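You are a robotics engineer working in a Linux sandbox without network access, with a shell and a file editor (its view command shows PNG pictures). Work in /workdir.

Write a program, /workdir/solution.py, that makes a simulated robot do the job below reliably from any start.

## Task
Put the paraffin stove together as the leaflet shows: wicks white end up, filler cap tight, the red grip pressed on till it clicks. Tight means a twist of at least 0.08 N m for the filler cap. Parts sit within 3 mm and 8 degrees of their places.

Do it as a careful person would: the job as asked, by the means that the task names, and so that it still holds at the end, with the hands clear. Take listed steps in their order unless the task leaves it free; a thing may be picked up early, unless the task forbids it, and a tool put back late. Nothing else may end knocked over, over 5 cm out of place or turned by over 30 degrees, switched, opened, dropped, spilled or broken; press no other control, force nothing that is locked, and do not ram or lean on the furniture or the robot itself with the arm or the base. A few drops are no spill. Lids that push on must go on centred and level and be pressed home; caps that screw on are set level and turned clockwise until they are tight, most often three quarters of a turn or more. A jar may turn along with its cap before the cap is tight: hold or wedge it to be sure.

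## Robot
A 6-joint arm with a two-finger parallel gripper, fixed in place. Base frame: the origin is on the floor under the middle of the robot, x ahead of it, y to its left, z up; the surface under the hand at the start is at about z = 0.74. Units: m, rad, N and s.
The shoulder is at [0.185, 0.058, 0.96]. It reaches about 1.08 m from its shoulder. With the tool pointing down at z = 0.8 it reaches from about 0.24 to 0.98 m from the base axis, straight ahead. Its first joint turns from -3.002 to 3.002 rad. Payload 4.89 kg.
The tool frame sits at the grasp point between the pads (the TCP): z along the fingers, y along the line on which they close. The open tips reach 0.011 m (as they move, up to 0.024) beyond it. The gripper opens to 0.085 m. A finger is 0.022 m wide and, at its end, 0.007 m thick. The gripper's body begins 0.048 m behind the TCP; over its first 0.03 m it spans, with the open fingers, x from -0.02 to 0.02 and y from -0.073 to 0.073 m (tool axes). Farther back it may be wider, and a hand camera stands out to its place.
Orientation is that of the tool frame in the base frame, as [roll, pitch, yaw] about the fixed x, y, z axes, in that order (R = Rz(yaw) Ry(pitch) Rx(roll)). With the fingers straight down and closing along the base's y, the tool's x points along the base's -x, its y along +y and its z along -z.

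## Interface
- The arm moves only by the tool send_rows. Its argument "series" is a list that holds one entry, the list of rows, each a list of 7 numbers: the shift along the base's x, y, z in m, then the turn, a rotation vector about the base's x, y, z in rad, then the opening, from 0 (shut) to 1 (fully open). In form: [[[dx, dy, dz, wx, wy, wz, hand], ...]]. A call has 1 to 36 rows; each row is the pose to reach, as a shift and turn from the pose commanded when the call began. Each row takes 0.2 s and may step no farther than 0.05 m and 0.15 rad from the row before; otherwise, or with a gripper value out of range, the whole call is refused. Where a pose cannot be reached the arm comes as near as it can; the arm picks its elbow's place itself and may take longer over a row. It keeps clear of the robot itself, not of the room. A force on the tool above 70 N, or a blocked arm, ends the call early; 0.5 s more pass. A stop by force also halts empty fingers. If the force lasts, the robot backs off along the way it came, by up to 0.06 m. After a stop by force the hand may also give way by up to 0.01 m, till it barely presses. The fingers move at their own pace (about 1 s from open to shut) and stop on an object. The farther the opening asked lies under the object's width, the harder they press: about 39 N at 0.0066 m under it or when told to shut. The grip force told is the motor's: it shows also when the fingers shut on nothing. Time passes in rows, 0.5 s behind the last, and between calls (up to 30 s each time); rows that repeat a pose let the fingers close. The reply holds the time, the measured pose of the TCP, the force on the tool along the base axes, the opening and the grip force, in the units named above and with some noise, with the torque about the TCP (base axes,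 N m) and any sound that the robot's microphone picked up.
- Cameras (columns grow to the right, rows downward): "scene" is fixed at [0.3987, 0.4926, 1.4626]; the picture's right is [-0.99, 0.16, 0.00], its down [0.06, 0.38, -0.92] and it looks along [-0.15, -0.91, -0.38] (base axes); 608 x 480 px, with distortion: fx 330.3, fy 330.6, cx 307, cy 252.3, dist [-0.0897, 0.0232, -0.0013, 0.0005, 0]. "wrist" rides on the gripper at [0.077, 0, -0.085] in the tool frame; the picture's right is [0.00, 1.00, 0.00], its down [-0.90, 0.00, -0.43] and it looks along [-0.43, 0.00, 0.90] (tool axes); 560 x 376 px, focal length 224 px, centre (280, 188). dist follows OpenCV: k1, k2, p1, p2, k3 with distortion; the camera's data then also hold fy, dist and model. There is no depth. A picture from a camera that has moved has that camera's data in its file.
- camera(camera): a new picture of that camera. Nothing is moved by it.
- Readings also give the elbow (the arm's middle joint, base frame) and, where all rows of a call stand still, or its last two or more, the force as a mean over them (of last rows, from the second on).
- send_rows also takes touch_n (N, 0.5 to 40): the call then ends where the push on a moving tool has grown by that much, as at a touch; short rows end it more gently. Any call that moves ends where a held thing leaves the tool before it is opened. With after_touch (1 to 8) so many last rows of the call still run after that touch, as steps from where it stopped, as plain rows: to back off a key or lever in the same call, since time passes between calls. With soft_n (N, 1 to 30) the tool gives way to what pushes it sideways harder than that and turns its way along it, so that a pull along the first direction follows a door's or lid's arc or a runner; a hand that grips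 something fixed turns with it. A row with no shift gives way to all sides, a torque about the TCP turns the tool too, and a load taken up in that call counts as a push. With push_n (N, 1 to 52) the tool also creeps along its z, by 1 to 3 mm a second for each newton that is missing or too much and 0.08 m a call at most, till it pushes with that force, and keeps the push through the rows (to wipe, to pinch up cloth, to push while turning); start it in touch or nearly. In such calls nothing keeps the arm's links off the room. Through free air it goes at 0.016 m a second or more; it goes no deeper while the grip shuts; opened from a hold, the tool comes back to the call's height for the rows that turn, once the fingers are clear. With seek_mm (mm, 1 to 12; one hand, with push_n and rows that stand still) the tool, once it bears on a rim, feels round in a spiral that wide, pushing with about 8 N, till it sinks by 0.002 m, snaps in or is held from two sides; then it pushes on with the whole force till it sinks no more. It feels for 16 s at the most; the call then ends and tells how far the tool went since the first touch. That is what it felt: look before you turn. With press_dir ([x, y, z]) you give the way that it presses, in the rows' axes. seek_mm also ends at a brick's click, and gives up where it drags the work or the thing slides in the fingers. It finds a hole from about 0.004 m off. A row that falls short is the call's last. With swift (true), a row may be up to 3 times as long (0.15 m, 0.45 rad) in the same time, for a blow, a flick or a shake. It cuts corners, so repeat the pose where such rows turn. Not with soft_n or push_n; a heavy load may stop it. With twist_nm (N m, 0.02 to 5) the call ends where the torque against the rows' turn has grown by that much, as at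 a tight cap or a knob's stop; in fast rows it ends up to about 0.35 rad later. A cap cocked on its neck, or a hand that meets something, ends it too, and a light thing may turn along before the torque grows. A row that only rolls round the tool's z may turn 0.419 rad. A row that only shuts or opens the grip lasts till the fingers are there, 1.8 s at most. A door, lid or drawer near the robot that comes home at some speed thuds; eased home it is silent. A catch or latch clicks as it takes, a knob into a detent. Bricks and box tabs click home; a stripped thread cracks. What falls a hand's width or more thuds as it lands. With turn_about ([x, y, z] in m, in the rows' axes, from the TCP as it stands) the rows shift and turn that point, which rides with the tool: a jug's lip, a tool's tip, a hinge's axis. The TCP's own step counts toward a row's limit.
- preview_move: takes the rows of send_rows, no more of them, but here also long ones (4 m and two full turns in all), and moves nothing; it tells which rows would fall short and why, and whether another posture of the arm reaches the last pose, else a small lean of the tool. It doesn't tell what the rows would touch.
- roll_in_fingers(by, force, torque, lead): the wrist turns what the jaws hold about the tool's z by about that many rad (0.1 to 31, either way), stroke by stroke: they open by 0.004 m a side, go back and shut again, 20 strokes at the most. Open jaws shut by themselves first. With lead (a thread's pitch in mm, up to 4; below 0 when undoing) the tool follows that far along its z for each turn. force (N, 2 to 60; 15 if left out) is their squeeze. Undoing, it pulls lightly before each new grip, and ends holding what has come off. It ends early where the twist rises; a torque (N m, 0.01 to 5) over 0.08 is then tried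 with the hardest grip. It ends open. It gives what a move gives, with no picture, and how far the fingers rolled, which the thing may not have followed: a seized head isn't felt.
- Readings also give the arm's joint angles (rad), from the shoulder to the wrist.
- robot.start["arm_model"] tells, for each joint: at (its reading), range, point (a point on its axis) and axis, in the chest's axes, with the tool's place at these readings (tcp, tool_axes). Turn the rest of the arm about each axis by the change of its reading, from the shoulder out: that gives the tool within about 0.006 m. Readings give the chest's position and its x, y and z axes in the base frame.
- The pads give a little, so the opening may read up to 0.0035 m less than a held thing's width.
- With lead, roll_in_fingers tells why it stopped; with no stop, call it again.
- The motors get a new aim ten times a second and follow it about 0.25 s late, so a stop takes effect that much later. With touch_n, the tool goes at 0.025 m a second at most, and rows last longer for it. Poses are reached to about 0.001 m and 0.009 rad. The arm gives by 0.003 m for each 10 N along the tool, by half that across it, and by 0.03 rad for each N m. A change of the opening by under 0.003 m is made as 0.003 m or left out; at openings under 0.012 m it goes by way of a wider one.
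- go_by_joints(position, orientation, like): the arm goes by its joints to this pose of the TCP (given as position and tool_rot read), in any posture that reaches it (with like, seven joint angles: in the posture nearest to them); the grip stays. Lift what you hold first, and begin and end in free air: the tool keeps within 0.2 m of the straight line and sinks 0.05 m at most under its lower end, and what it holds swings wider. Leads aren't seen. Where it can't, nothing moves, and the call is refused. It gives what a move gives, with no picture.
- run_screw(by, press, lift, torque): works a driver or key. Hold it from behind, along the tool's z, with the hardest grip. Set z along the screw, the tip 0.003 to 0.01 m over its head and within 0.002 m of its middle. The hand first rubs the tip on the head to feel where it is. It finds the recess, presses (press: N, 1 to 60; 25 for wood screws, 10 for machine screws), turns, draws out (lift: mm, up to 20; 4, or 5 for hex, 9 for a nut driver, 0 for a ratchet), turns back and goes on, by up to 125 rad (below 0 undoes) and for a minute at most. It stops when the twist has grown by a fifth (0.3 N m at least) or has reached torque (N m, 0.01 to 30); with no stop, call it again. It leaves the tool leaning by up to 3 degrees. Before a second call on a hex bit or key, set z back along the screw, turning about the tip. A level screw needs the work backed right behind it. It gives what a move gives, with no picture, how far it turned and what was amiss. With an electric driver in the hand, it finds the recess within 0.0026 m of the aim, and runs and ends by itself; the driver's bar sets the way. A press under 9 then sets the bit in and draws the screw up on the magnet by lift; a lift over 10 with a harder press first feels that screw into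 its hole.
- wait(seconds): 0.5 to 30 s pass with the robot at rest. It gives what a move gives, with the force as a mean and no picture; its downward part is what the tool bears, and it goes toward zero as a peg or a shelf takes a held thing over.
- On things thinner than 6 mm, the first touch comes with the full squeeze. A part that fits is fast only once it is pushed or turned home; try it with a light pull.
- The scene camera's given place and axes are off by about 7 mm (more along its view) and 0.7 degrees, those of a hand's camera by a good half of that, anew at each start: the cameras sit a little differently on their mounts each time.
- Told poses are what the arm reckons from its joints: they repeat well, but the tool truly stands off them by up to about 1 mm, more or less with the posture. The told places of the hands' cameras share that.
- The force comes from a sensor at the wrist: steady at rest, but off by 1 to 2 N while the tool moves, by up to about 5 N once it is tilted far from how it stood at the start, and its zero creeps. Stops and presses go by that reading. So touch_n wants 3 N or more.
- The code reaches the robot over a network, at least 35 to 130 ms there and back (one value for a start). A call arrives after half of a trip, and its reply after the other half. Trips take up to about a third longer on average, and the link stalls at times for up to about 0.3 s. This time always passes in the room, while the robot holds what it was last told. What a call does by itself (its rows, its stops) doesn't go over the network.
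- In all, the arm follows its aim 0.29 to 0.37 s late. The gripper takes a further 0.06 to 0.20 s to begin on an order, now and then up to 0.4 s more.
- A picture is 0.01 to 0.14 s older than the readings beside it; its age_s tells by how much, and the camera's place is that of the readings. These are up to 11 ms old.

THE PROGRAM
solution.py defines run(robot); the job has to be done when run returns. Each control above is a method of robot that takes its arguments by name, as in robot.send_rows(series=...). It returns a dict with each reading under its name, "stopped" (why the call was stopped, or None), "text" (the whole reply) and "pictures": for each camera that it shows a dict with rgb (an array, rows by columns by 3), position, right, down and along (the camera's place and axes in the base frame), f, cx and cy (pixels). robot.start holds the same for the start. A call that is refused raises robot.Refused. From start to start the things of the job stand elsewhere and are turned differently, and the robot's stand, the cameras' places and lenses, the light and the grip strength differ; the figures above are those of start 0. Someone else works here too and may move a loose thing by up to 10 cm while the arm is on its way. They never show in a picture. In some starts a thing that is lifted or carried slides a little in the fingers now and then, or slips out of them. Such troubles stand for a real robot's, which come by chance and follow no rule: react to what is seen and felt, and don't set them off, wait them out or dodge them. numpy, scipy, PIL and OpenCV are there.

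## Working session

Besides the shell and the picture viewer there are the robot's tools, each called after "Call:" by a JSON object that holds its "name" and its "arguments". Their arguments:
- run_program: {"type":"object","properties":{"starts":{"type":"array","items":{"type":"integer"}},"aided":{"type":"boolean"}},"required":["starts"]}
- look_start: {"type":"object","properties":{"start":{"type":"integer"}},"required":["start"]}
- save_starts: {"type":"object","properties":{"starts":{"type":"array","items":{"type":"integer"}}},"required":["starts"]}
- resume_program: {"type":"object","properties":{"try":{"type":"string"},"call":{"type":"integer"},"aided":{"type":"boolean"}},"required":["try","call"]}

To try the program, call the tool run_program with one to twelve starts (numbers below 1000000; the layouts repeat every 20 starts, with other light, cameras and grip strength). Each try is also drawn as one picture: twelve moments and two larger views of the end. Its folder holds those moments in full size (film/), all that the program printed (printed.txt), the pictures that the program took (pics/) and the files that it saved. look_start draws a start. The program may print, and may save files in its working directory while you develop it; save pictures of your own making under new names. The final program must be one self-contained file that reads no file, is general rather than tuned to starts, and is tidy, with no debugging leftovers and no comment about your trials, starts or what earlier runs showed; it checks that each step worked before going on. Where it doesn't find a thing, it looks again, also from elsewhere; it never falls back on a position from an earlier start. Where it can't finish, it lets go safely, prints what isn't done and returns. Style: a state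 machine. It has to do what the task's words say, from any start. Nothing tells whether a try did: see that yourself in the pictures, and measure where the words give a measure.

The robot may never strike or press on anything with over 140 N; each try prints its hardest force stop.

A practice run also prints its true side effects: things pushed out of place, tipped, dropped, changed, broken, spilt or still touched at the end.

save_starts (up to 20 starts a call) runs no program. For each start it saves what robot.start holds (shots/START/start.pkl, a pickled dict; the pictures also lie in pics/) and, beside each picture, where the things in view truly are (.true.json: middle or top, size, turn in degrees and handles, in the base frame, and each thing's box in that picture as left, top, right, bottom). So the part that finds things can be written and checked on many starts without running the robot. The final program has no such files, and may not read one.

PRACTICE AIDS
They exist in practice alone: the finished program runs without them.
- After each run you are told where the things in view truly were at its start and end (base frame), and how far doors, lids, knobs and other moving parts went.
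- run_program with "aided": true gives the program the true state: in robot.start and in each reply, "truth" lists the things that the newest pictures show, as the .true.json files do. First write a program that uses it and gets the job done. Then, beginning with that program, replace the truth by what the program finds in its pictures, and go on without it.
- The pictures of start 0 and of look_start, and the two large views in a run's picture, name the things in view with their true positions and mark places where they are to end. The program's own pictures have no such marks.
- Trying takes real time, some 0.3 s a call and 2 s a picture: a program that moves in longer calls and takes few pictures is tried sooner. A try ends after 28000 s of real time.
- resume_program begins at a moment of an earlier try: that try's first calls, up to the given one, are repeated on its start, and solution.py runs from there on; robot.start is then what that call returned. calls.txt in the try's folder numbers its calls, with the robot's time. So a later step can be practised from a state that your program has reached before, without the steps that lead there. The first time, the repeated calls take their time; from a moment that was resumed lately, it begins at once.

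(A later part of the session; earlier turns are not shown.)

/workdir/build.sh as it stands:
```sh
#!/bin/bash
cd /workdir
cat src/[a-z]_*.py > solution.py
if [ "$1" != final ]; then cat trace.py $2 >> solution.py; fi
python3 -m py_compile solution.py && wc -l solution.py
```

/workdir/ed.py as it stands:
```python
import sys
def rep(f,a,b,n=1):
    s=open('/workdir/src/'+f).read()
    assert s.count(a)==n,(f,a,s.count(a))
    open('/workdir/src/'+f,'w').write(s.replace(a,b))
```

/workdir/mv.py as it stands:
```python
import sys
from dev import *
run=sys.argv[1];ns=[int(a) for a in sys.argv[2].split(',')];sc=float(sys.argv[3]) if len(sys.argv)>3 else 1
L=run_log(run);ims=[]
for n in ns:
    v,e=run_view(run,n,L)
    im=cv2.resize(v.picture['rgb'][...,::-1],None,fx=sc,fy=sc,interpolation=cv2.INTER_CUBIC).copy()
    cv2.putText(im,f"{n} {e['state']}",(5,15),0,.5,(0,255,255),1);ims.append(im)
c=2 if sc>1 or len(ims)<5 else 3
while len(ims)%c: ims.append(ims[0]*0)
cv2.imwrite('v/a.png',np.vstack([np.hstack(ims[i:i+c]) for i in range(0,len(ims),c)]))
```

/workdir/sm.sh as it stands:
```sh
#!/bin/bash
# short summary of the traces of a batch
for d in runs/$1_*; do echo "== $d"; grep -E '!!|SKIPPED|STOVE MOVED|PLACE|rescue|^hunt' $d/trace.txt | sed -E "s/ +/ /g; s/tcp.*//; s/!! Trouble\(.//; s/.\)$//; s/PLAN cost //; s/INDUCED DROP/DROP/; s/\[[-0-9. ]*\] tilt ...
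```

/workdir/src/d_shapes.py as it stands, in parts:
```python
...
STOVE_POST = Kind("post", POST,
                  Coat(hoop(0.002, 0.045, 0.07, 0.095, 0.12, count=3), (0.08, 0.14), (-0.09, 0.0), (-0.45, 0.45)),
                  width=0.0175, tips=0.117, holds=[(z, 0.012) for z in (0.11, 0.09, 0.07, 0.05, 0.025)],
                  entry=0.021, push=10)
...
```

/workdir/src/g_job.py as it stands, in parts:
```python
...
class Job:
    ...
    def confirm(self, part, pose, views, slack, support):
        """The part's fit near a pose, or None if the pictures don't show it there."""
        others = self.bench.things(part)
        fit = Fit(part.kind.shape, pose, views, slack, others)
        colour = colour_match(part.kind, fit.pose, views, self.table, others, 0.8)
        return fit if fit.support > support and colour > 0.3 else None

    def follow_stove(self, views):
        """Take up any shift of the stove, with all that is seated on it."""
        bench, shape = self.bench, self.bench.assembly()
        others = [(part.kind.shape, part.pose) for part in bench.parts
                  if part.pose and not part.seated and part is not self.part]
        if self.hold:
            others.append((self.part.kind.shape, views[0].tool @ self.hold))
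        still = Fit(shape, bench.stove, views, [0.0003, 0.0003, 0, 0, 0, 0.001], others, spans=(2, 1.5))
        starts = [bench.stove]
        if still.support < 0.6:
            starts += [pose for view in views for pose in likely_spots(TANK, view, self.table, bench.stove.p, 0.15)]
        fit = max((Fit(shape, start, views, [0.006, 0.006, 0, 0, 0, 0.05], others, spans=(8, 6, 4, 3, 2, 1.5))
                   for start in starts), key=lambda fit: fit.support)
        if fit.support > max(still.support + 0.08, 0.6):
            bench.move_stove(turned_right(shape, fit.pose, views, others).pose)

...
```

Call:
{"name": "run_program", "arguments": {"starts": [68,69,70,71,72,73,74,75,76,77,78,79]}}

```text
start 68: the program ran to its end; ended at 868 s after 363 calls; force stops 0; side effects: none; picture: runs/014_start68/film.png
truly, at the start (base frame, m): stove wick middle [0.712, -0.252, 0.77], turned -135.0 degrees; stove wick middle [0.691, -0.274, 0.77], turned -135.0 degrees; stove wick middle [0.67, -0.295, 0.77], turned -135.0 degrees; stove wick middle [0.648, -0.316, 0.77], turned -135.0 degrees; stove wick middle [0.688, -0.228, 0.77], turned -135.0 degrees; stove wick middle [0.667, -0.25, 0.77], turned -135.0 degrees; stove wick middle [0.646, -0.271, 0.77], turned -135.0 degrees; stove wick middle [0.624, -0.292, 0.77], turned -135.0 degrees; small pierced sleeve middle [0.199, -0.773, 0.777], turned 167.0 degrees; large pierced sleeve middle [0.312, -0.966, 0.78], turned 20.0 degrees; heat shield middle [0.498, -0.803, 0.789], turned -134.0 degrees; flame spreader middle [0.301, -0.666, 0.753], turned -117.0 degrees; stove post middle [0.816, -0.194, 0.816], turned -135.0 degrees; stove post middle [0.841, -0.219, 0.816], turned -135.0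 degrees; stove post middle [0.867, -0.245, 0.816], turned -135.0 degrees; pot ring middle [0.834, -0.403, 0.75], turned -140.0 degrees
truly, at the end (base frame, m): stove wick middle [0.608, -0.507, 0.824], turned 150.0 degrees; small pierced sleeve middle [0.591, -0.549, 0.867], turned -163.0 degrees; large pierced sleeve middle [0.59, -0.548, 0.87], turned 35.0 degrees; heat shield middle [0.59, -0.549, 0.879], turned -118.0 degrees; flame spreader middle [0.591, -0.549, 0.911], turned -87.0 degrees; stove post middle [0.491, -0.575, 0.871], turned -105.0 degrees; stove post middle [0.617, -0.449, 0.871], turned 135.0 degrees; pot ring middle [0.598, -0.556, 0.945], turned -135.0 degrees; filler cap middle [0.555, -0.681, 0.805], turned 167.0 degrees; lever grip middle [0.495, -0.453, 0.82], turned -102.0 degrees; stove tank middle [0.575, -0.545, 0.788], turned -135.0 degrees
carry: stopped in row 5: the held thing left the tool; the commanded pose is now the measured one
carry: stopped in row 5: the held thing left the tool; the commanded pose is now the measured one
The stove is put together.

start 69: the program ran to its end; ended at 694 s after 326 calls; force stops 0; side effects: none; picture: runs/014_start69/film.png
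truly, at the start (base frame, m): stove wick middle [0.641, -0.182, 0.77], turned -135.0 degrees; stove wick middle [0.62, -0.203, 0.77], turned -135.0 degrees; stove wick middle [0.599, -0.224, 0.77], turned -135.0 degrees; stove wick middle [0.578, -0.245, 0.77], turned -135.0 degrees; stove wick middle [0.575, -0.2, 0.77], turned -135.0 degrees; stove wick middle [0.554, -0.221, 0.77], turned -135.0 degrees; small pierced sleeve middle [0.331, -0.614, 0.777], turned 18.0 degrees; large pierced sleeve middle [0.252, -0.832, 0.78], turned -128.0 degrees; heat shield middle [0.429, -0.727, 0.789], turned -131.0 degrees; flame spreader middle [0.24, -0.532, 0.753], turned 14.0 degrees; stove post middle [0.745, -0.123, 0.816], turned -135.0 degrees; stove post middle [0.771, -0.149, 0.816], turned -135.0 degrees; stove post middle [0.796, -0.174, 0.816], turned -135.0 degrees; pot ring middle [0.736, -0.344, 0.75], turned -127.0 degrees; filler cap middle [0.161, -0.663, 0.748], turned 66.0 degrees; lever grip middle [0.348, -0.392, 0.752], turned -85.0 degrees
truly, at the end (base frame, m): stove wick middle [0.537, -0.436, 0.824], turned 150.0 degrees; small pierced sleeve middle [0.52, -0.478, 0.867], turned 33.0 degrees; large pierced sleeve middle [0.52, -0.477, 0.87], turned -98.0 degrees; heat shield middle [0.521, -0.477, 0.879], turned -115.0 degrees; flame spreader middle [0.52, -0.478, 0.911], turned 44.0 degrees; stove post middle [0.42, -0.503, 0.871], turned -105.0 degrees; stove post middle [0.547, -0.378, 0.871], turned 135.0 degrees; pot ring middle [0.527, -0.485, 0.945], turned -135.0 degrees; filler cap middle [0.484, -0.61, 0.805], turned 41.0 degrees; lever grip middle [0.425, -0.382, 0.82], turned -70.0 degrees; stove tank middle [0.504, -0.474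, 0.788], turned -135.0 degrees
The stove is put together.

start 70: the program ran to its end; ended at 687 s after 299 calls; force stops 0; side effects: none; picture: runs/014_start70/film.png
truly, at the start (base frame, m): stove wick middle [0.712, -0.111, 0.77], turned -135.0 degrees; stove wick middle [0.691, -0.132, 0.77], turned -135.0 degrees; stove wick middle [0.67, -0.154, 0.77], turned -135.0 degrees; stove wick middle [0.648, -0.175, 0.77], turned -135.0 degrees; stove wick middle [0.688, -0.087, 0.77], turned -135.0 degrees; stove wick middle [0.667, -0.108, 0.77], turned -135.0 degrees; stove wick middle [0.646, -0.13, 0.77], turned -135.0 degrees; stove wick middle [0.624, -0.151, 0.77], turned -135.0 degrees; small pierced sleeve middle [0.695, -0.554, 0.777], turned 116.0 degrees; large pierced sleeve middle [0.23, -0.667, 0.78], turned 35.0 degrees; heat shield middle [0.482, -0.666, 0.789], turned -135.0 degrees; flame spreader middle [0.293, -0.462, 0.753], turned -168.0 degrees; stove post middle [0.816, -0.052, 0.816], turned -135.0 degrees; stove post middle [0.841, -0.078, 0.816], turned -135.0 degrees; stove post middle [0.867, -0.103, 0.816], turned -135.0 degrees; pot ring middle [0.859, -0.315, 0.75], turned -50.0 degrees
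truly, at the end (base frame, m): stove wick middle [0.573, -0.365, 0.824], turned -150.0 degrees; stove wick middle [0.607, -0.365, 0.824], turned 165.0 degrees; stove wick middle [0.632, -0.424, 0.824], turned 165.0 degrees; small pierced sleeve middle [0.59, -0.407, 0.867], turned 130.0 degrees; large pierced sleeve middle [0.59, -0.407, 0.87], turned 80.0 degrees; heat shield middle [0.59, -0.407, 0.879], turned -119.0 degrees; flame spreader middle [0.591, -0.407, 0.911], turned -138.0 degrees; stove post middle [0.491, -0.433, 0.871], turned -120.0 degrees; stove post middle [0.617, -0.307, 0.871], turned 135.0 degrees; stove post middle [0.664, -0.479, 0.871], turned -167.0 degrees; pot ring middle [0.593, -0.397, 0.945], turned -15.0 degrees; filler cap middle [0.555, -0.539, 0.805], turned 65.0 degrees; lever grip middle [0.495, -0.311, 0.82], turned -163.0 degrees; stove tank middle [0.575, -0.404, 0.788], turned -135.0 degrees
The stove is put together.

start 71: the program ran to its end; ended at 807 s after 356 calls; force stops 0; side effects: none; picture: runs/014_start71/film.png
truly, at the start (base frame, m): stove wick middle [0.783, -0.111, 0.77], turned -135.0 degrees; stove wick middle [0.762, -0.132, 0.77], turned -135.0 degrees; stove wick middle [0.74, -0.154, 0.77], turned -135.0 degrees; stove wick middle [0.719, -0.175, 0.77], turned -135.0 degrees; stove wick middle [0.759, -0.087, 0.77], turned -135.0 degrees; stove wick middle [0.737, -0.108, 0.77], turned -135.0 degrees; stove wick middle [0.716, -0.13, 0.77], turned -135.0 degrees; stove wick middle [0.695, -0.151, 0.77], turned -135.0 degrees; small pierced sleeve middle [0.527, -0.561, 0.777], turned -131.0 degrees; large pierced sleeve middle [0.255, -0.712, 0.78], turned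 135.0 degrees; heat shield middle [0.597, -0.74, 0.789], turned -133.0 degrees; flame spreader middle [0.422, -0.507, 0.753], turned 127.0 degrees; stove post middle [0.887, -0.053, 0.816], turned -135.0 degrees; stove post middle [0.912, -0.078, 0.816], turned -135.0 degrees; stove post middle [0.938, -0.103, 0.816], turned -135.0 degrees; pot ring middle [0.899, -0.285, 0.75], turned -123.0 degrees
truly, at the end (base frame, m): stove wick middle [0.678, -0.448, 0.824], turned -150.0 degrees; stove wick middle [0.678, -0.365, 0.824], turned 165.0 degrees; small pierced sleeve middle [0.661, -0.407, 0.867], turned -116.0 degrees; large pierced sleeve middle [0.661, -0.407, 0.87], turned 166.0 degrees; heat shield middle [0.661, -0.407, 0.879], turned -132.0 degrees; flame spreader middle [0.662, -0.407, 0.911], turned 157.0 degrees; stove post middle [0.562, -0.433, 0.871], turned -120.0 degrees; stove post middle [0.688, -0.307, 0.871], turned 135.0 degrees; pot ring middle [0.669, -0.414, 0.945], turned -135.0 degrees; filler cap middle [0.625, -0.539, 0.805], turned -17.0 degrees; lever grip middle [0.566, -0.311, 0.82], turned -123.0 degrees; stove tank middle [0.646, -0.403, 0.788], turned -135.0 degrees
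The stove is put together.

start 72: the program ran to its end; ended at 783 s after 368 calls; force stops 0; side effects: none; picture: runs/014_start72/film.png
truly, at the start (base frame, m): stove wick middle [0.818, -0.146, 0.77], turned -135.0 degrees; stove wick middle [0.797, -0.168, 0.77], turned -135.0 degrees; stove wick middle [0.776, -0.189, 0.77], turned -135.0 degrees; stove wick middle [0.754, -0.21, 0.77], turned -135.0 degrees; stove wick middle [0.794, -0.122, 0.77], turned -135.0 degrees; stove wick middle [0.773, -0.144, 0.77], turned -135.0 degrees; stove wick middle [0.752, -0.165, 0.77], turned -135.0 degrees; stove wick middle [0.73, -0.186, 0.77], turned -135.0 degrees; small pierced sleeve middle [0.448, -0.462, 0.777], turned 125.0 degrees; large pierced sleeve middle [0.37, -0.78, 0.78], turned -56.0 degrees; heat shield middle [0.599, -0.691, 0.789], turned -126.0 degrees; flame spreader middle [0.408, -0.587, 0.753], turned -153.0 degrees; stove post middle [0.922, -0.088, 0.816], turned -135.0 degrees; stove post middle [0.948, -0.113, 0.816], turned -135.0 degrees; stove post middle [0.973, -0.139, 0.816], turned -135.0 degrees; pot ring middle [0.95, -0.333, 0.75], turned -146.0 degrees
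truly, at the end (base frame, m): stove wick middle [0.714, -0.485, 0.824], turned -150.0 degrees; stove wick middle [0.714, -0.401, 0.824], turned 165.0 degrees; small pierced sleeve middle [0.696, -0.443, 0.867], turned -86.0 degrees; large pierced sleeve middle [0.697, -0.443, 0.87], turned -26.0 degrees; heat shield middle [0.696, -0.443, 0.879], turned -112.0 degrees; flame spreader middle [0.696, -0.443, 0.911], turned -123.0 degrees; stove post middle [0.597, -0.469, 0.871], turned -120.0 degrees; stove post middle [0.723, -0.343, 0.871], turned 135.0 degrees; pot ring middle [0.703, -0.45, 0.945], turned -135.0 degrees; lever grip middle [0.601, -0.347, 0.82], turned -158.0 degrees; stove tank middle [0.681, -0.44, 0.788], turned -135.0 degrees
carry: stopped in row 7: the held thing left the tool; the commanded pose is now the measured one
The stove is put together.

start 73: the program ran to its end; ended at 655 s after 309 calls; force stops 0; side effects: none; picture: runs/014_start73/film.png
truly, at the start (base frame, m): stove wick middle [0.712, -0.252, 0.77], turned -135.0 degrees; stove wick middle [0.691, -0.274, 0.77], turned -135.0 degrees; stove wick middle [0.67, -0.295, 0.77], turned -135.0 degrees; stove wick middle [0.648, -0.316, 0.77], turned -135.0 degrees; stove wick middle [0.688, -0.228, 0.77], turned -135.0 degrees; stove wick middle [0.667, -0.25, 0.77], turned -135.0 degrees; stove wick middle [0.646, -0.271, 0.77], turned -135.0 degrees; stove wick middle [0.624, -0.292, 0.77], turned -135.0 degrees; small pierced sleeve middle [0.42, -0.645, 0.777], turned -142.0 degrees; large pierced sleeve middle [0.217, -0.846, 0.78], turned 24.0 degrees; heat shield middle [0.487, -0.81, 0.789], turned -132.0 degrees; flame spreader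 middle [0.273, -0.66, 0.753], turned -121.0 degrees; stove post middle [0.816, -0.194, 0.816], turned -135.0 degrees; stove post middle [0.841, -0.219, 0.816], turned -135.0 degrees; stove post middle [0.867, -0.245, 0.816], turned -135.0 degrees; pot ring middle [0.814, -0.416, 0.75], turned -145.0 degrees
truly, at the end (base frame, m): stove wick middle [0.608, -0.507, 0.824], turned 150.0 degrees; small pierced sleeve middle [0.59, -0.549, 0.867], turned -126.0 degrees; large pierced sleeve middle [0.591, -0.548, 0.87], turned 54.0 degrees; heat shield middle [0.59, -0.548, 0.879], turned -131.0 degrees; flame spreader middle [0.59, -0.548, 0.911], turned -91.0 degrees; stove post middle [0.491, -0.575, 0.871], turned -105.0 degrees; stove post middle [0.617, -0.449, 0.871], turned 135.0 degrees; pot ring middle [0.597, -0.555, 0.945], turned -135.0 degrees; filler cap middle [0.555, -0.68, 0.805], turned 70.0 degrees; lever grip middle [0.495, -0.452, 0.82], turned 89.0 degrees; stove tank middle [0.575, -0.545, 0.788], turned -135.0 degrees
The stove is put together.

start 74: the program ran to its end; ended at 874 s after 387 calls; force stops 0; side effects: none; picture: runs/014_start74/film.png
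truly, at the start (base frame, m): stove wick middle [0.641, -0.253, 0.77], turned -135.0 degrees; stove wick middle [0.62, -0.274, 0.77], turned -135.0 degrees; stove wick middle [0.599, -0.295, 0.77], turned -135.0 degrees; stove wick middle [0.578, -0.316, 0.77], turned -135.0 degrees; stove wick middle [0.617, -0.229, 0.77], turned -135.0 degrees; stove wick middle [0.596, -0.25, 0.77], turned -135.0 degrees; stove wick middle [0.575, -0.271, 0.77], turned -135.0 degrees; stove wick middle [0.554, -0.292, 0.77], turned -135.0 degrees; small pierced sleeve middle [0.318, -0.612, 0.777], turned -141.0 degrees; large pierced sleeve middle [0.252, -0.947, 0.78], turned 58.0 degrees; heat shield middle [0.409, -0.817, 0.789], turned -136.0 degrees; flame spreader middle [0.207, -0.679, 0.753], turned -123.0 degrees; stove post middle [0.745, -0.194, 0.816], turned -135.0 degrees; stove post middle [0.771, -0.219, 0.816], turned -135.0 degrees; stove post middle [0.796, -0.245, 0.816], turned -135.0 degrees; pot ring middle [0.795, -0.452, 0.75], turned 133.0 degrees
truly, at the end (base frame, m): stove wick middle [0.536, -0.507, 0.824], turned 150.0 degrees; small pierced sleeve middle [0.519, -0.549, 0.867], turned -124.0 degrees; large pierced sleeve middle [0.519, -0.549, 0.87], turned 44.0 degrees; heat shield middle [0.52, -0.549, 0.879], turned -122.0 degrees; flame spreader middle [0.52, -0.549, 0.911], turned -93.0 degrees; stove post middle [0.42, -0.575, 0.871], turned -105.0 degrees; stove post middle [0.546, -0.449, 0.871], turned 135.0 degrees; pot ring middle [0.51, -0.552, 0.945], turned 105.0 degrees; filler cap middle [0.484, -0.681, 0.805], turned -156.0 degrees; lever grip middle [0.424, -0.453, 0.82], turned -136.0 degrees; stove tank middle [0.504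, -0.545, 0.788], turned -135.0 degrees
carry: stopped in row 6: the held thing left the tool; the commanded pose is now the measured one
carry: stopped in row 4: the held thing left the tool; the commanded pose is now the measured one
The stove is put together.

start 75: the program ran to its end; ended at 704 s after 315 calls; force stops 0; side effects: none; picture: runs/014_start75/film.png
truly, at the start (base frame, m): stove wick middle [0.712, -0.111, 0.77], turned -135.0 degrees; stove wick middle [0.691, -0.132, 0.77], turned -135.0 degrees; stove wick middle [0.67, -0.154, 0.77], turned -135.0 degrees; stove wick middle [0.648, -0.175, 0.77], turned -135.0 degrees; stove wick middle [0.688, -0.087, 0.77], turned -135.0 degrees; stove wick middle [0.667, -0.108, 0.77], turned -135.0 degrees; stove wick middle [0.646, -0.13, 0.77], turned -135.0 degrees; stove wick middle [0.624, -0.151, 0.77], turned -135.0 degrees; small pierced sleeve middle [0.439, -0.548, 0.777], turned 117.0 degrees; large pierced sleeve middle [0.295, -0.763, 0.78], turned -87.0 degrees; heat shield middle [0.535, -0.72, 0.789], turned -139.0 degrees; flame spreader middle [0.245, -0.593, 0.753], turned 116.0 degrees; stove post middle [0.816, -0.052, 0.816], turned -135.0 degrees; stove post middle [0.841, -0.078, 0.816], turned -135.0 degrees; stove post middle [0.867, -0.103, 0.816], turned -135.0 degrees; pot ring middle [0.787, -0.251, 0.75], turned -130.0 degrees
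truly, at the end (base frame, m): stove wick middle [0.608, -0.366, 0.824], turned 165.0 degrees; small pierced sleeve middle [0.59, -0.407, 0.867], turned 132.0 degrees; large pierced sleeve middle [0.591, -0.407, 0.87], turned -42.0 degrees; heat shield middle [0.591, -0.407, 0.879], turned -139.0 degrees; flame spreader middle [0.59, -0.407, 0.911], turned 146.0 degrees; stove post middle [0.491, -0.434, 0.871], turned -120.0 degrees; stove post middle [0.617, -0.307, 0.871], turned 135.0 degrees; pot ring middle [0.598, -0.415, 0.945], turned -135.0 degrees; filler cap middle [0.555, -0.539, 0.805], turned 147.0 degrees; lever grip middle [0.495, -0.312, 0.82], turned 5.0 degrees; stove tank middle [0.575, -0.404, 0.788], turned -135.0 degrees
The stove is put together.

start 76: the program ran to its end; ended at 681 s after 319 calls; force stops 0; side effects: none; picture: runs/014_start76/film.png
truly, at the start (base frame, m): stove wick middle [0.747, -0.146, 0.77], turned -135.0 degrees; stove wick middle [0.726, -0.168, 0.77], turned -135.0 degrees; stove wick middle [0.705, -0.189, 0.77], turned -135.0 degrees; stove wick middle [0.684, -0.21, 0.77], turned -135.0 degrees; stove wick middle [0.723, -0.122, 0.77], turned -135.0 degrees; stove wick middle [0.702, -0.144, 0.77], turned -135.0 degrees; stove wick middle [0.681, -0.165, 0.77], turned -135.0 degrees; stove wick middle [0.66, -0.186, 0.77], turned -135.0 degrees; small pierced sleeve middle [0.454, -0.546, 0.777], turned -133.0 degrees; large pierced sleeve middle [0.316, -0.775, 0.78], turned -136.0 degrees; heat shield middle [0.527, -0.74, 0.789], turned -47.0 degrees; flame spreader middle [0.383, -0.632, 0.753], turned -142.0 degrees; stove post middle [0.851, -0.088, 0.816], turned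 -135.0 degrees; stove post middle [0.877, -0.113, 0.816], turned -135.0 degrees; stove post middle [0.902, -0.139, 0.816], turned -135.0 degrees; pot ring middle [0.875, -0.326, 0.75], turned 148.0 degrees
truly, at the end (base frame, m): stove wick middle [0.643, -0.4, 0.824], turned 165.0 degrees; small pierced sleeve middle [0.625, -0.442, 0.867], turned -118.0 degrees; large pierced sleeve middle [0.626, -0.442, 0.87], turned -90.0 degrees; heat shield middle [0.626, -0.442, 0.879], turned -32.0 degrees; flame spreader middle [0.626, -0.442, 0.911], turned -127.0 degrees; stove post middle [0.526, -0.468, 0.871], turned -120.0 degrees; stove post middle [0.652, -0.342, 0.871], turned 135.0 degrees; pot ring middle [0.616, -0.444, 0.945], turned 105.0 degrees; lever grip middle [0.53, -0.346, 0.82], turned 134.0 degrees; stove tank middle [0.61, -0.439, 0.788], turned -135.0 degrees
The stove is put together.

start 77: the program ran to its end; ended at 915 s after 399 calls; force stops 0; side effects: none; picture: runs/014_start77/film.png
truly, at the start (base frame, m): stove wick middle [0.606, -0.217, 0.77], turned -135.0 degrees; stove wick middle [0.585, -0.238, 0.77], turned -135.0 degrees; stove wick middle [0.564, -0.26, 0.77], turned -135.0 degrees; stove wick middle [0.542, -0.281, 0.77], turned -135.0 degrees; stove wick middle [0.582, -0.193, 0.77], turned -135.0 degrees; stove wick middle [0.561, -0.214, 0.77], turned -135.0 degrees; stove wick middle [0.54, -0.235, 0.77], turned -135.0 degrees; stove wick middle [0.518, -0.257, 0.77], turned -135.0 degrees; small pierced sleeve middle [0.27, -0.587, 0.777], turned -147.0 degrees; large pierced sleeve middle [0.241, -0.929, 0.78], turned -11.0 degrees; heat shield middle [0.386, -0.777, 0.789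], turned -123.0 degrees; flame spreader middle [0.146, -0.671, 0.753], turned -144.0 degrees; stove post middle [0.71, -0.158, 0.816], turned -135.0 degrees; stove post middle [0.735, -0.184, 0.816], turned -135.0 degrees; stove post middle [0.761, -0.209, 0.816], turned -135.0 degrees; pot ring middle [0.739, -0.39, 0.75], turned 132.0 degrees
truly, at the end (base frame, m): stove wick middle [0.502, -0.471, 0.824], turned 150.0 degrees; stove wick middle [0.526, -0.53, 0.824], turned 148.0 degrees; small pierced sleeve middle [0.485, -0.513, 0.867], turned -118.0 degrees; large pierced sleeve middle [0.484, -0.513, 0.87], turned -26.0 degrees; heat shield middle [0.484, -0.513, 0.879], turned -110.0 degrees; flame spreader middle [0.484, -0.513, 0.911], turned -102.0 degrees; stove post middle [0.385, -0.539, 0.871], turned -105.0 degrees; stove post middle [0.511, -0.413, 0.871], turned 135.0 degrees; stove post middle [0.557, -0.585, 0.871], turned -165.0 degrees; pot ring middle [0.475, -0.517, 0.945], turned 105.0 degrees; filler cap middle [0.449, -0.645, 0.805], turned -162.0 degrees; lever grip middle [0.389, -0.417, 0.82], turned -167.0 degrees; stove tank middle [0.469, -0.51, 0.788], turned -135.0 degrees
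carry: stopped in row 12: the held thing left the tool; the commanded pose is now the measured one
The stove is put together.

start 78: the program ran to its end; ended at 657 s after 294 calls; force stops 0; side effects: none; picture: runs/014_start78/film.png
truly, at the start (base frame, m): stove wick middle [0.747, -0.217, 0.77], turned -135.0 degrees; stove wick middle [0.726, -0.238, 0.77], turned -135.0 degrees; stove wick middle [0.705, -0.26, 0.77], turned -135.0 degrees; stove wick middle [0.684, -0.281, 0.77], turned -135.0 degrees; stove wick middle [0.723, -0.193, 0.77], turned -135.0 degrees; stove wick middle [0.702, -0.214, 0.77], turned -135.0 degrees; stove wick middle [0.681, -0.236, 0.77], turned -135.0 degrees; stove wick middle [0.66, -0.257, 0.77], turned -135.0 degrees; small pierced sleeve middle [0.498, -0.665, 0.777], turned -32.0 degrees; large pierced sleeve middle [0.218, -0.775, 0.78], turned -165.0 degrees; heat shield middle [0.469, -0.872, 0.789], turned 123.0 degrees; flame spreader middle [0.364, -0.699, 0.753], turned 96.0 degrees; stove post middle [0.851, -0.159, 0.816], turned -135.0 degrees; stove post middle [0.877, -0.184, 0.816], turned -135.0 degrees; stove post middle [0.902, -0.209, 0.816], turned -135.0 degrees; pot ring middle [0.91, -0.424, 0.75], turned 143.0 degrees
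truly, at the end (base frame, m): stove wick middle [0.643, -0.472, 0.824], turned 150.0 degrees; small pierced sleeve middle [0.626, -0.513, 0.867], turned -17.0 degrees; large pierced sleeve middle [0.626, -0.513, 0.87], turned -120.0 degrees; heat shield middle [0.626, -0.513, 0.879], turned 94.0 degrees; flame spreader middle [0.626, -0.514, 0.911], turned 110.0 degrees; stove post middle [0.526, -0.539, 0.871], turned -105.0 degrees; stove post middle [0.652, -0.413, 0.871], turned 135.0 degrees; pot ring middle [0.615, -0.516, 0.945], turned 105.0 degrees; lever grip middle [0.53, -0.417, 0.82], turned -7.0 degrees; stove tank middle [0.61, -0.51, 0.788], turned -135.0 degrees
The stove is put together.

start 79: the program ran to its end; ended at 812 s after 345 calls; force stops 0; side effects: none; picture: runs/014_start79/film.png
truly, at the start (base frame, m): stove wick middle [0.641, -0.253, 0.77], turned -135.0 degrees; stove wick middle [0.62, -0.274, 0.77], turned -135.0 degrees; stove wick middle [0.599, -0.295, 0.77], turned -135.0 degrees; stove wick middle [0.578, -0.316, 0.77], turned -135.0 degrees; stove wick middle [0.617, -0.229, 0.77], turned -135.0 degrees; stove wick middle [0.596, -0.25, 0.77], turned -135.0 degrees; stove wick middle [0.575, -0.271, 0.77], turned -135.0 degrees; stove wick middle [0.554, -0.292, 0.77], turned -135.0 degrees; small pierced sleeve middle [0.379, -0.686, 0.777], turned -45.0 degrees; large pierced sleeve middle [0.17, -0.813, 0.78], turned 127.0 degrees; heat shield middle [0.407, -0.892, 0.789], turned 132.0 degrees; flame spreader middle [0.272, -0.653, 0.753], turned -153.0 degrees; stove post middle [0.745, -0.194, 0.816], turned -135.0 degrees; stove post middle [0.771, -0.219, 0.816], turned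 -135.0 degrees; stove post middle [0.796, -0.245, 0.816], turned -135.0 degrees; pot ring middle [0.727, -0.405, 0.75], turned -133.0 degrees
truly, at the end (base frame, m): stove wick middle [0.537, -0.507, 0.824], turned 150.0 degrees; small pierced sleeve middle [0.519, -0.548, 0.867], turned -30.0 degrees; large pierced sleeve middle [0.52, -0.549, 0.87], turned 157.0 degrees; heat shield middle [0.52, -0.549, 0.879], turned 102.0 degrees; flame spreader middle [0.519, -0.548, 0.911], turned -123.0 degrees; stove post middle [0.42, -0.575, 0.871], turned -105.0 degrees; stove post middle [0.546, -0.449, 0.871], turned 135.0 degrees; pot ring middle [0.527, -0.555, 0.945], turned -135.0 degrees; filler cap middle [0.484, -0.681, 0.805], turned -128.0 degrees; lever grip middle [0.424, -0.453, 0.82], turned -32.0 degrees; stove tank middle [0.504, -0.545, 0.788], turned -135.0 degrees
the red grip is not where it was
lift: the wick has left the fingers
The stove is put together.
```

```bash
cd /workdir; ./sm.sh 014; for d in runs/014_*; do echo -n "$d: "; grep -E '^(inspect|hunt|set_aside|find_part)' $d/trace.txt | awk '{print $1,$NF}' | uniq -c | awk '{printf "%s%s %s; ", ($1>1?$1"x":""), $2,$3}'; echo; done
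```

```text
== runs/014_start68
REALSLIP|hunt pot ring#17|REALSLIP|hunt pot ring#17|
== runs/014_start69

== runs/014_start70

== runs/014_start71

== runs/014_start72
REALSLIP|hunt small sleeve#10|3.3 rescue direct slant 50 lean 40 |
== runs/014_start73

== runs/014_start74
REALSLIP|hunt wick#4|REALSLIP|hunt pot ring#17|
== runs/014_start75

== runs/014_start76

== runs/014_start77
REALSLIP|hunt wick#5|2x 23.2 rescue aside slant 15 lean 90 |PLACE t 90 slant 0|STOVE MOVED [2.7 -1.2 0.0] -0.030|5.4 rescue direct slant 39 lean 50 |STOVE MOVED [-2.6 1.1 0.0] 0.030|
== runs/014_start78

== runs/014_start79
the wick has left the fingers|hunt wick#2|
runs/014_start68: inspect ring#17; hunt ring#17; 2xinspect ring#17; hunt ring#17; inspect ring#17; 
runs/014_start69: 
runs/014_start70: 
runs/014_start71: inspect post#15; inspect post#16; 
runs/014_start72: inspect sleeve#10; hunt sleeve#10; inspect sleeve#10; 
runs/014_start73: 
runs/014_start74: inspect wick#4; hunt wick#4; inspect wick#4; inspect post#16; inspect ring#17; hunt ring#17; inspect ring#17; 
runs/014_start75: 
runs/014_start76: 
runs/014_start77: inspect wick#5; hunt wick#5; inspect wick#5; set_aside wick#5; inspect wick#5; inspect wick#6; inspect post#15; 
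runs/014_start78: 
runs/014_start79: inspect wick#2; hunt wick#2; inspect wick#2; 
```

View /workdir/runs/014_start77/film.png

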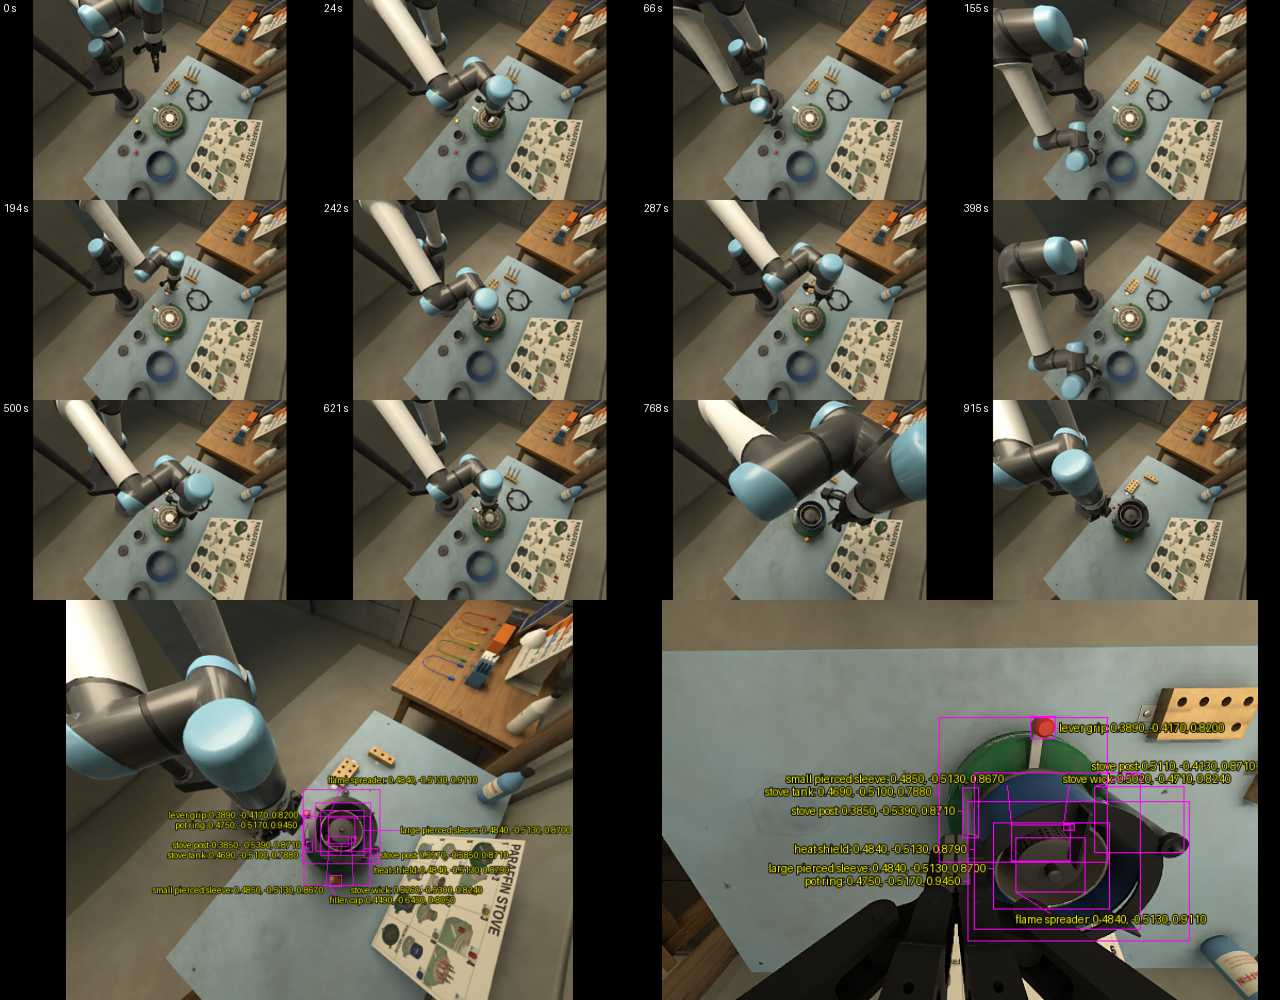

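```bash
cd /workdir; for s in 71 74 77; do echo == $s; grep -A4 -E '^check post' runs/014_start$s/trace.txt | grep -vE '^--' | cut -c1-150; done; grep -B14 -A12 'STOVE MOVED' runs/014_start77/trace.txt | cut -c1-170 | grep -v ' t[0-9]'
```

```text
== 71
check post#14
   pic 63
     fit POST sup 0.68 68 [-0.1 -0.2 -0.3 3.5 -2.0 -0.0] 
     colour 1.00
approach post#15
check post#15
   pic 67
     fit POST sup 0.45 76 [-0.0 -0.1 2.0 2.7 0.6 -0.0] 
     colour 1.00
inspect post#15
check post#16
   pic 76
     fit POST sup 0.51 77 [0.0 -0.2 2.4 2.3 -0.4 -0.0] 
     colour 1.00
inspect post#16
== 74
check post#14
   pic 73
     fit POST sup 0.86 68 [0.1 0.1 -0.3 1.0 -0.2 0.0] 
     colour 1.00
approach post#15
check post#15
   pic 77
     fit POST sup 0.61 76 [-0.1 0.1 0.8 1.3 1.8 -0.0] 
     colour 1.00
approach post#16
check post#16
   pic 81
     fit POST sup 0.54 76 [-0.1 -0.0 1.1 -1.1 -1.6 0.0] 
     colour 1.00
inspect post#16
== 77
check post#14
   pic 82
     fit POST sup 0.76 67 [0.1 0.0 -0.5 0.4 2.1 -0.0] 
     colour 1.00
approach post#15
check post#15
   pic 86
     fit POST sup 0.51 77 [0.2 -0.1 1.4 2.0 1.8 -0.0] 
     colour 1.00
inspect post#15
check post#16
   pic 95
     fit POST sup 0.63 76 [-0.2 0.1 1.6 -1.3 -1.7 -0.0] 
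     colour 1.00
approach pot ring#17
   pic 39
     fit ASSEMBLY sup 0.47 120 [-0.4 0.0 0.0 0.0 0.0 -0.7] 
     fit ASSEMBLY sup 0.63 117 [2.3 -1.1 0.0 0.0 0.0 -26.4] 
     fit ASSEMBLY sup 0.28 145 [4.0 7.7 0.0 0.0 0.0 23.4] 
     fit ASSEMBLY sup 0.19 52 [0.5 6.4 0.0 0.0 0.0 0.0] 
     fit ASSEMBLY sup 0.19 149 [4.6 -2.5 0.0 0.0 0.0 -72.0] 
     fit ASSEMBLY sup 0.64 118 [0.4 -0.1 0.0 0.0 0.0 -3.7] 
     fit ASSEMBLY sup 0.36 84 [-0.2 -0.4 0.0 0.0 0.0 5.4] 
     fit ASSEMBLY sup 0.35 98 [-0.5 0.5 0.0 0.0 0.0 1.5] 
     fit ASSEMBLY sup 0.39 84 [-1.2 0.8 0.0 0.0 0.0 -3.5] 
     fit ASSEMBLY sup 0.40 53 [-0.6 0.0 0.0 0.0 0.0 8.6] 
     fit ASSEMBLY sup 0.48 44 [-1.0 0.7 0.0 0.0 0.0 -0.0] 
     fit ASSEMBLY sup 0.30 92 [-0.8 0.0 0.0 0.0 0.0 4.7] 
     fit ASSEMBLY sup 0.27 91 [-0.3 -0.0 0.0 0.0 0.0 5.1] 
     STOVE MOVED [2.7 -1.2 0.0] -0.030
approach wick#5
     PLAN cost 5.4 rescue direct slant 39 lean 50 tcp [21.5 0.0 59.6]
take wick#5
lift wick#5
carry wick#5
--
     fit ASSEMBLY sup 0.12 2895 [-0.8 2.0 0.0 0.0 0.0 -59.7] 
     fit ASSEMBLY sup 0.14 2857 [0.5 1.4 0.0 0.0 0.0 -17.4] 
     fit ASSEMBLY sup 0.11 3095 [-0.2 -0.3 0.0 0.0 0.0 13.0] 
     fit ASSEMBLY sup 0.81 2657 [-4.6 -0.9 0.0 0.0 0.0 56.2] 
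     fit ASSEMBLY sup 0.12 2657 [0.4 0.2 0.0 0.0 0.0 7.1] 
     fit ASSEMBLY sup 0.14 2978 [0.5 1.4 0.0 0.0 0.0 48.4] 
     fit ASSEMBLY sup 0.81 2657 [0.0 -0.0 0.0 0.0 0.0 -0.1] 
     fit ASSEMBLY sup 0.68 2693 [0.0 -0.0 0.0 0.0 0.0 -0.4] 
     fit ASSEMBLY sup 0.64 2801 [0.0 -0.0 0.0 0.0 0.0 -0.2] 
     fit ASSEMBLY sup 0.62 2891 [0.0 -0.0 0.0 0.0 0.0 0.4] 
     fit ASSEMBLY sup 0.59 2906 [0.0 -0.0 0.0 0.0 0.0 -0.4] 
     fit ASSEMBLY sup 0.58 2834 [0.0 -0.0 0.0 0.0 0.0 -1.4] 
     fit ASSEMBLY sup 0.64 2576 [0.0 -0.0 0.0 0.0 0.0 -2.5] 
     fit ASSEMBLY sup 0.67 2532 [0.0 -0.0 0.0 0.0 0.0 -3.5] 
     STOVE MOVED [-2.6 1.1 0.0] 0.030
     fit WICK sup 0.73 140 [-0.4 0.2 0.2 -2.4 -1.2 -0.0] 
     colour 1.00
approach wick#7
     PLAN cost 1.7 usual direct slant 0 lean 0 tcp [0.0 0.0 68.3]
   pic 52
     fit WICK sup 0.91 32 [0.3 0.1 0.0 0.0 0.0 0.0] 
     colour 1.00
take wick#7
```

```bash
cd /workdir; for s in 71 74 77; do grep -A22 -E '^inspect post' runs/014_start$s/trace.txt | grep -E 'fit POST|FALLEN' | cut -c1-150; done; echo; grep -nE 'post#15' runs/012_start53/trace.txt; awk '/^check post#15/{c++} c==1' runs/012_start53/trace.txt | grep -v ' t[0-9]' | head -50 | cut -c1-200; python3 mv.py 012_start53 156,157,158,159,160 
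```

```text
     fit POST sup 0.62 378 [0.7 0.1 0.4 -0.6 -3.6 -0.0] 
     fit POST sup 0.77 374 [0.4 0.3 0.0 -0.3 -4.0 -0.0] 
     fit POST sup 0.74 371 [0.2 -0.1 0.3 0.1 -2.0 -0.0] 
     fit POST sup 0.60 74 [0.1 -0.4 0.0 0.0 0.0 0.0] 

841:approach post#15
847:take post#15
851:lift post#15
853:carry post#15
855:aim post#15
869:insert post#15
872:release post#15
875:check post#15
1017:find_part post#15
1018:inspect post#15
1032:inspect post#15
1033:hunt post#15
1049:inspect post#15
1050:hunt post#15
1066:inspect post#15
1078:inspect post#15
1079:hunt post#15
1095:inspect post#15
1109:inspect post#15
1110:hunt post#15
1126:inspect post#15
1127:hunt post#15
1128:give_up post#15
check post#15
   pic 132
     fit POST sup 0.56 76 [-0.1 -0.1 1.1 2.4 0.7 -0.0] 
     colour 1.00
approach post#16
     PLAN cost 0.4 usual direct slant 0 lean 0 tcp [0.0 0.0 141.2]
   pic 133
     fit POST sup 0.70 74 [-0.7 -0.6 0.0 0.0 0.0 0.0] 
     colour 1.00
take post#16
lift post#16
carry post#16
  !! Trouble('INDUCED DROP')
recover post#16
inspect post#16
hunt post#16
   pic 134
   pic 135
   pic 136
   pic 137
   pic 138
     fit ASSEMBLY sup 0.68 1573 [0.0 -0.3 0.0 0.0 0.0 -1.1] 
     fit ASSEMBLY sup 0.70 1572 [-0.1 -0.5 0.0 0.0 0.0 -4.0] 
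inspect post#16
   pic 139
   pic 140
   pic 141
   pic 142
     fit ASSEMBLY sup 0.50 20 [0.2 -0.1 0.0 0.0 0.0 -0.1] 
     fit ASSEMBLY sup 0.77 22 [0.5 0.0 0.0 0.0 0.0 -6.9] 
     fit ASSEMBLY sup 0.31 48 [3.4 -0.4 0.0 0.0 0.0 1.9] 
     fit ASSEMBLY sup 0.22 23 [-0.8 -2.8 0.0 0.0 0.0 0.0] 
     fit ASSEMBLY sup 0.19 46 [3.7 -7.1 0.0 0.0 0.0 61.0] 
     STOVE MOVED [0.5 0.0 0.0] -0.007
approach post#16
     PLAN cost 0.4 usual direct slant 0 lean 0 tcp [0.0 0.0 141.2]
   pic 143
     fit POST sup 0.72 74 [-0.1 -0.2 0.0 0.0 0.0 0.0] 
     colour 1.00
take post#16
lift post#16
carry post#16
aim post#16
   pic 144
     fit STOVE sup 0.67 165 [-0.2 -0.4 0.0 0.0 0.0 0.6] 
   pic 145
     fit STOVE sup 0.71 79 [-0.4 -0.4 0.0 0.0 0.0 0.6] 
   above seat 27.9 off [0.1 -0.2] tilt 0.020
insert post#16
   above seat 0.1 off [0.1 -0.6] tilt 0.020
```

View /workdir/v/a.png

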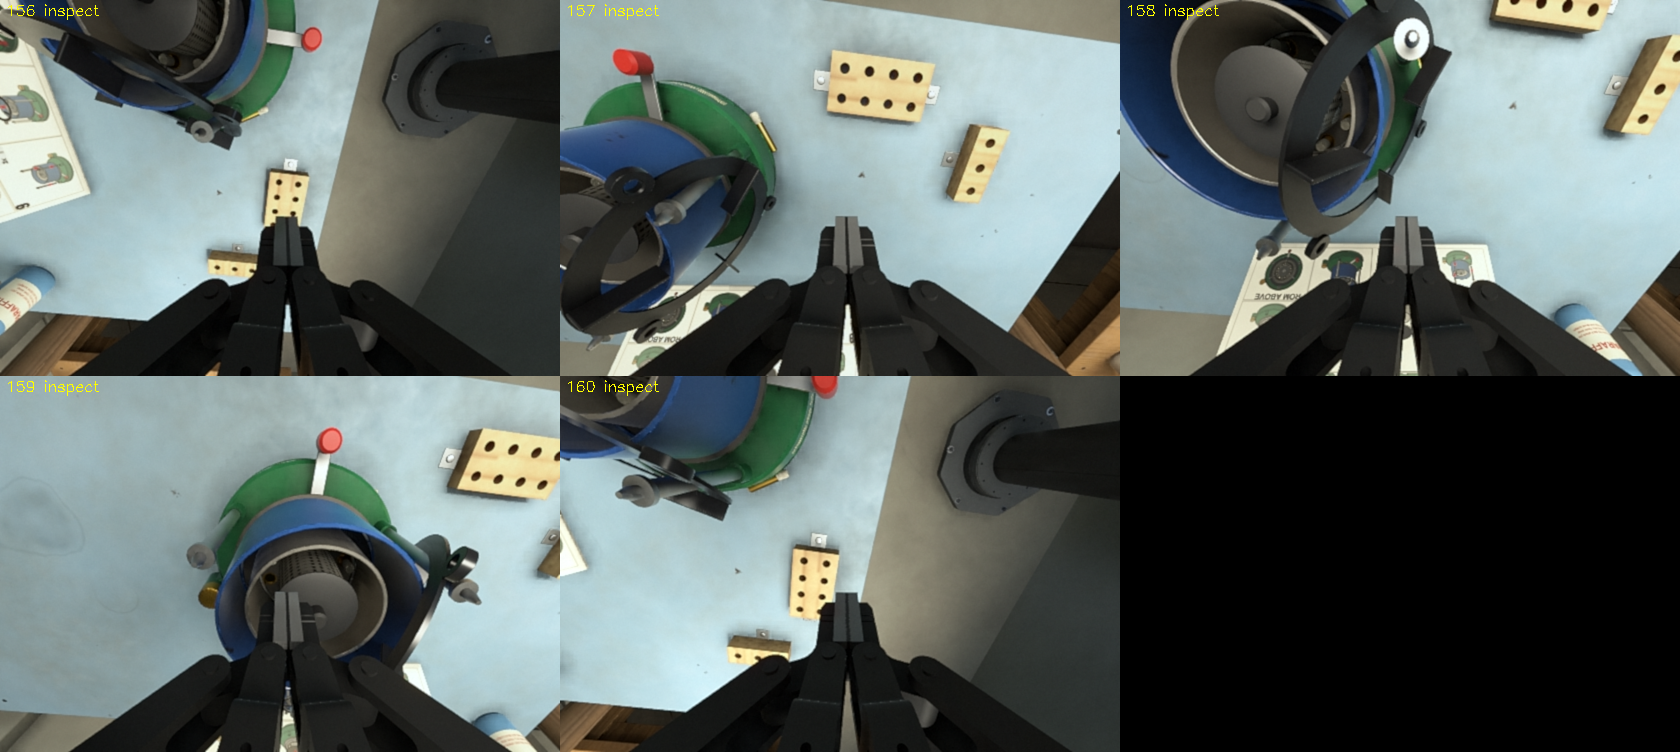

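```bash
cd /workdir; python3 - <<'E'
from ed import rep
rep('g_job.py','''        if fit.support > max(still.support + 0.08, 0.6):''','''        if fit.count > 250 and fit.support > max(still.support + 0.08, 0.6):''')
rep('g_job.py','''        return fit if fit.support > support and colour > 0.3 else None''','''        faint = 0.8 if part.kind is STOVE_POST else 1
        return fit if fit.support > support * faint and colour > 0.3 else None''')
E
./build.sh dev y3.py; cp -r src src_b014
```

```text
2099 solution.py
```

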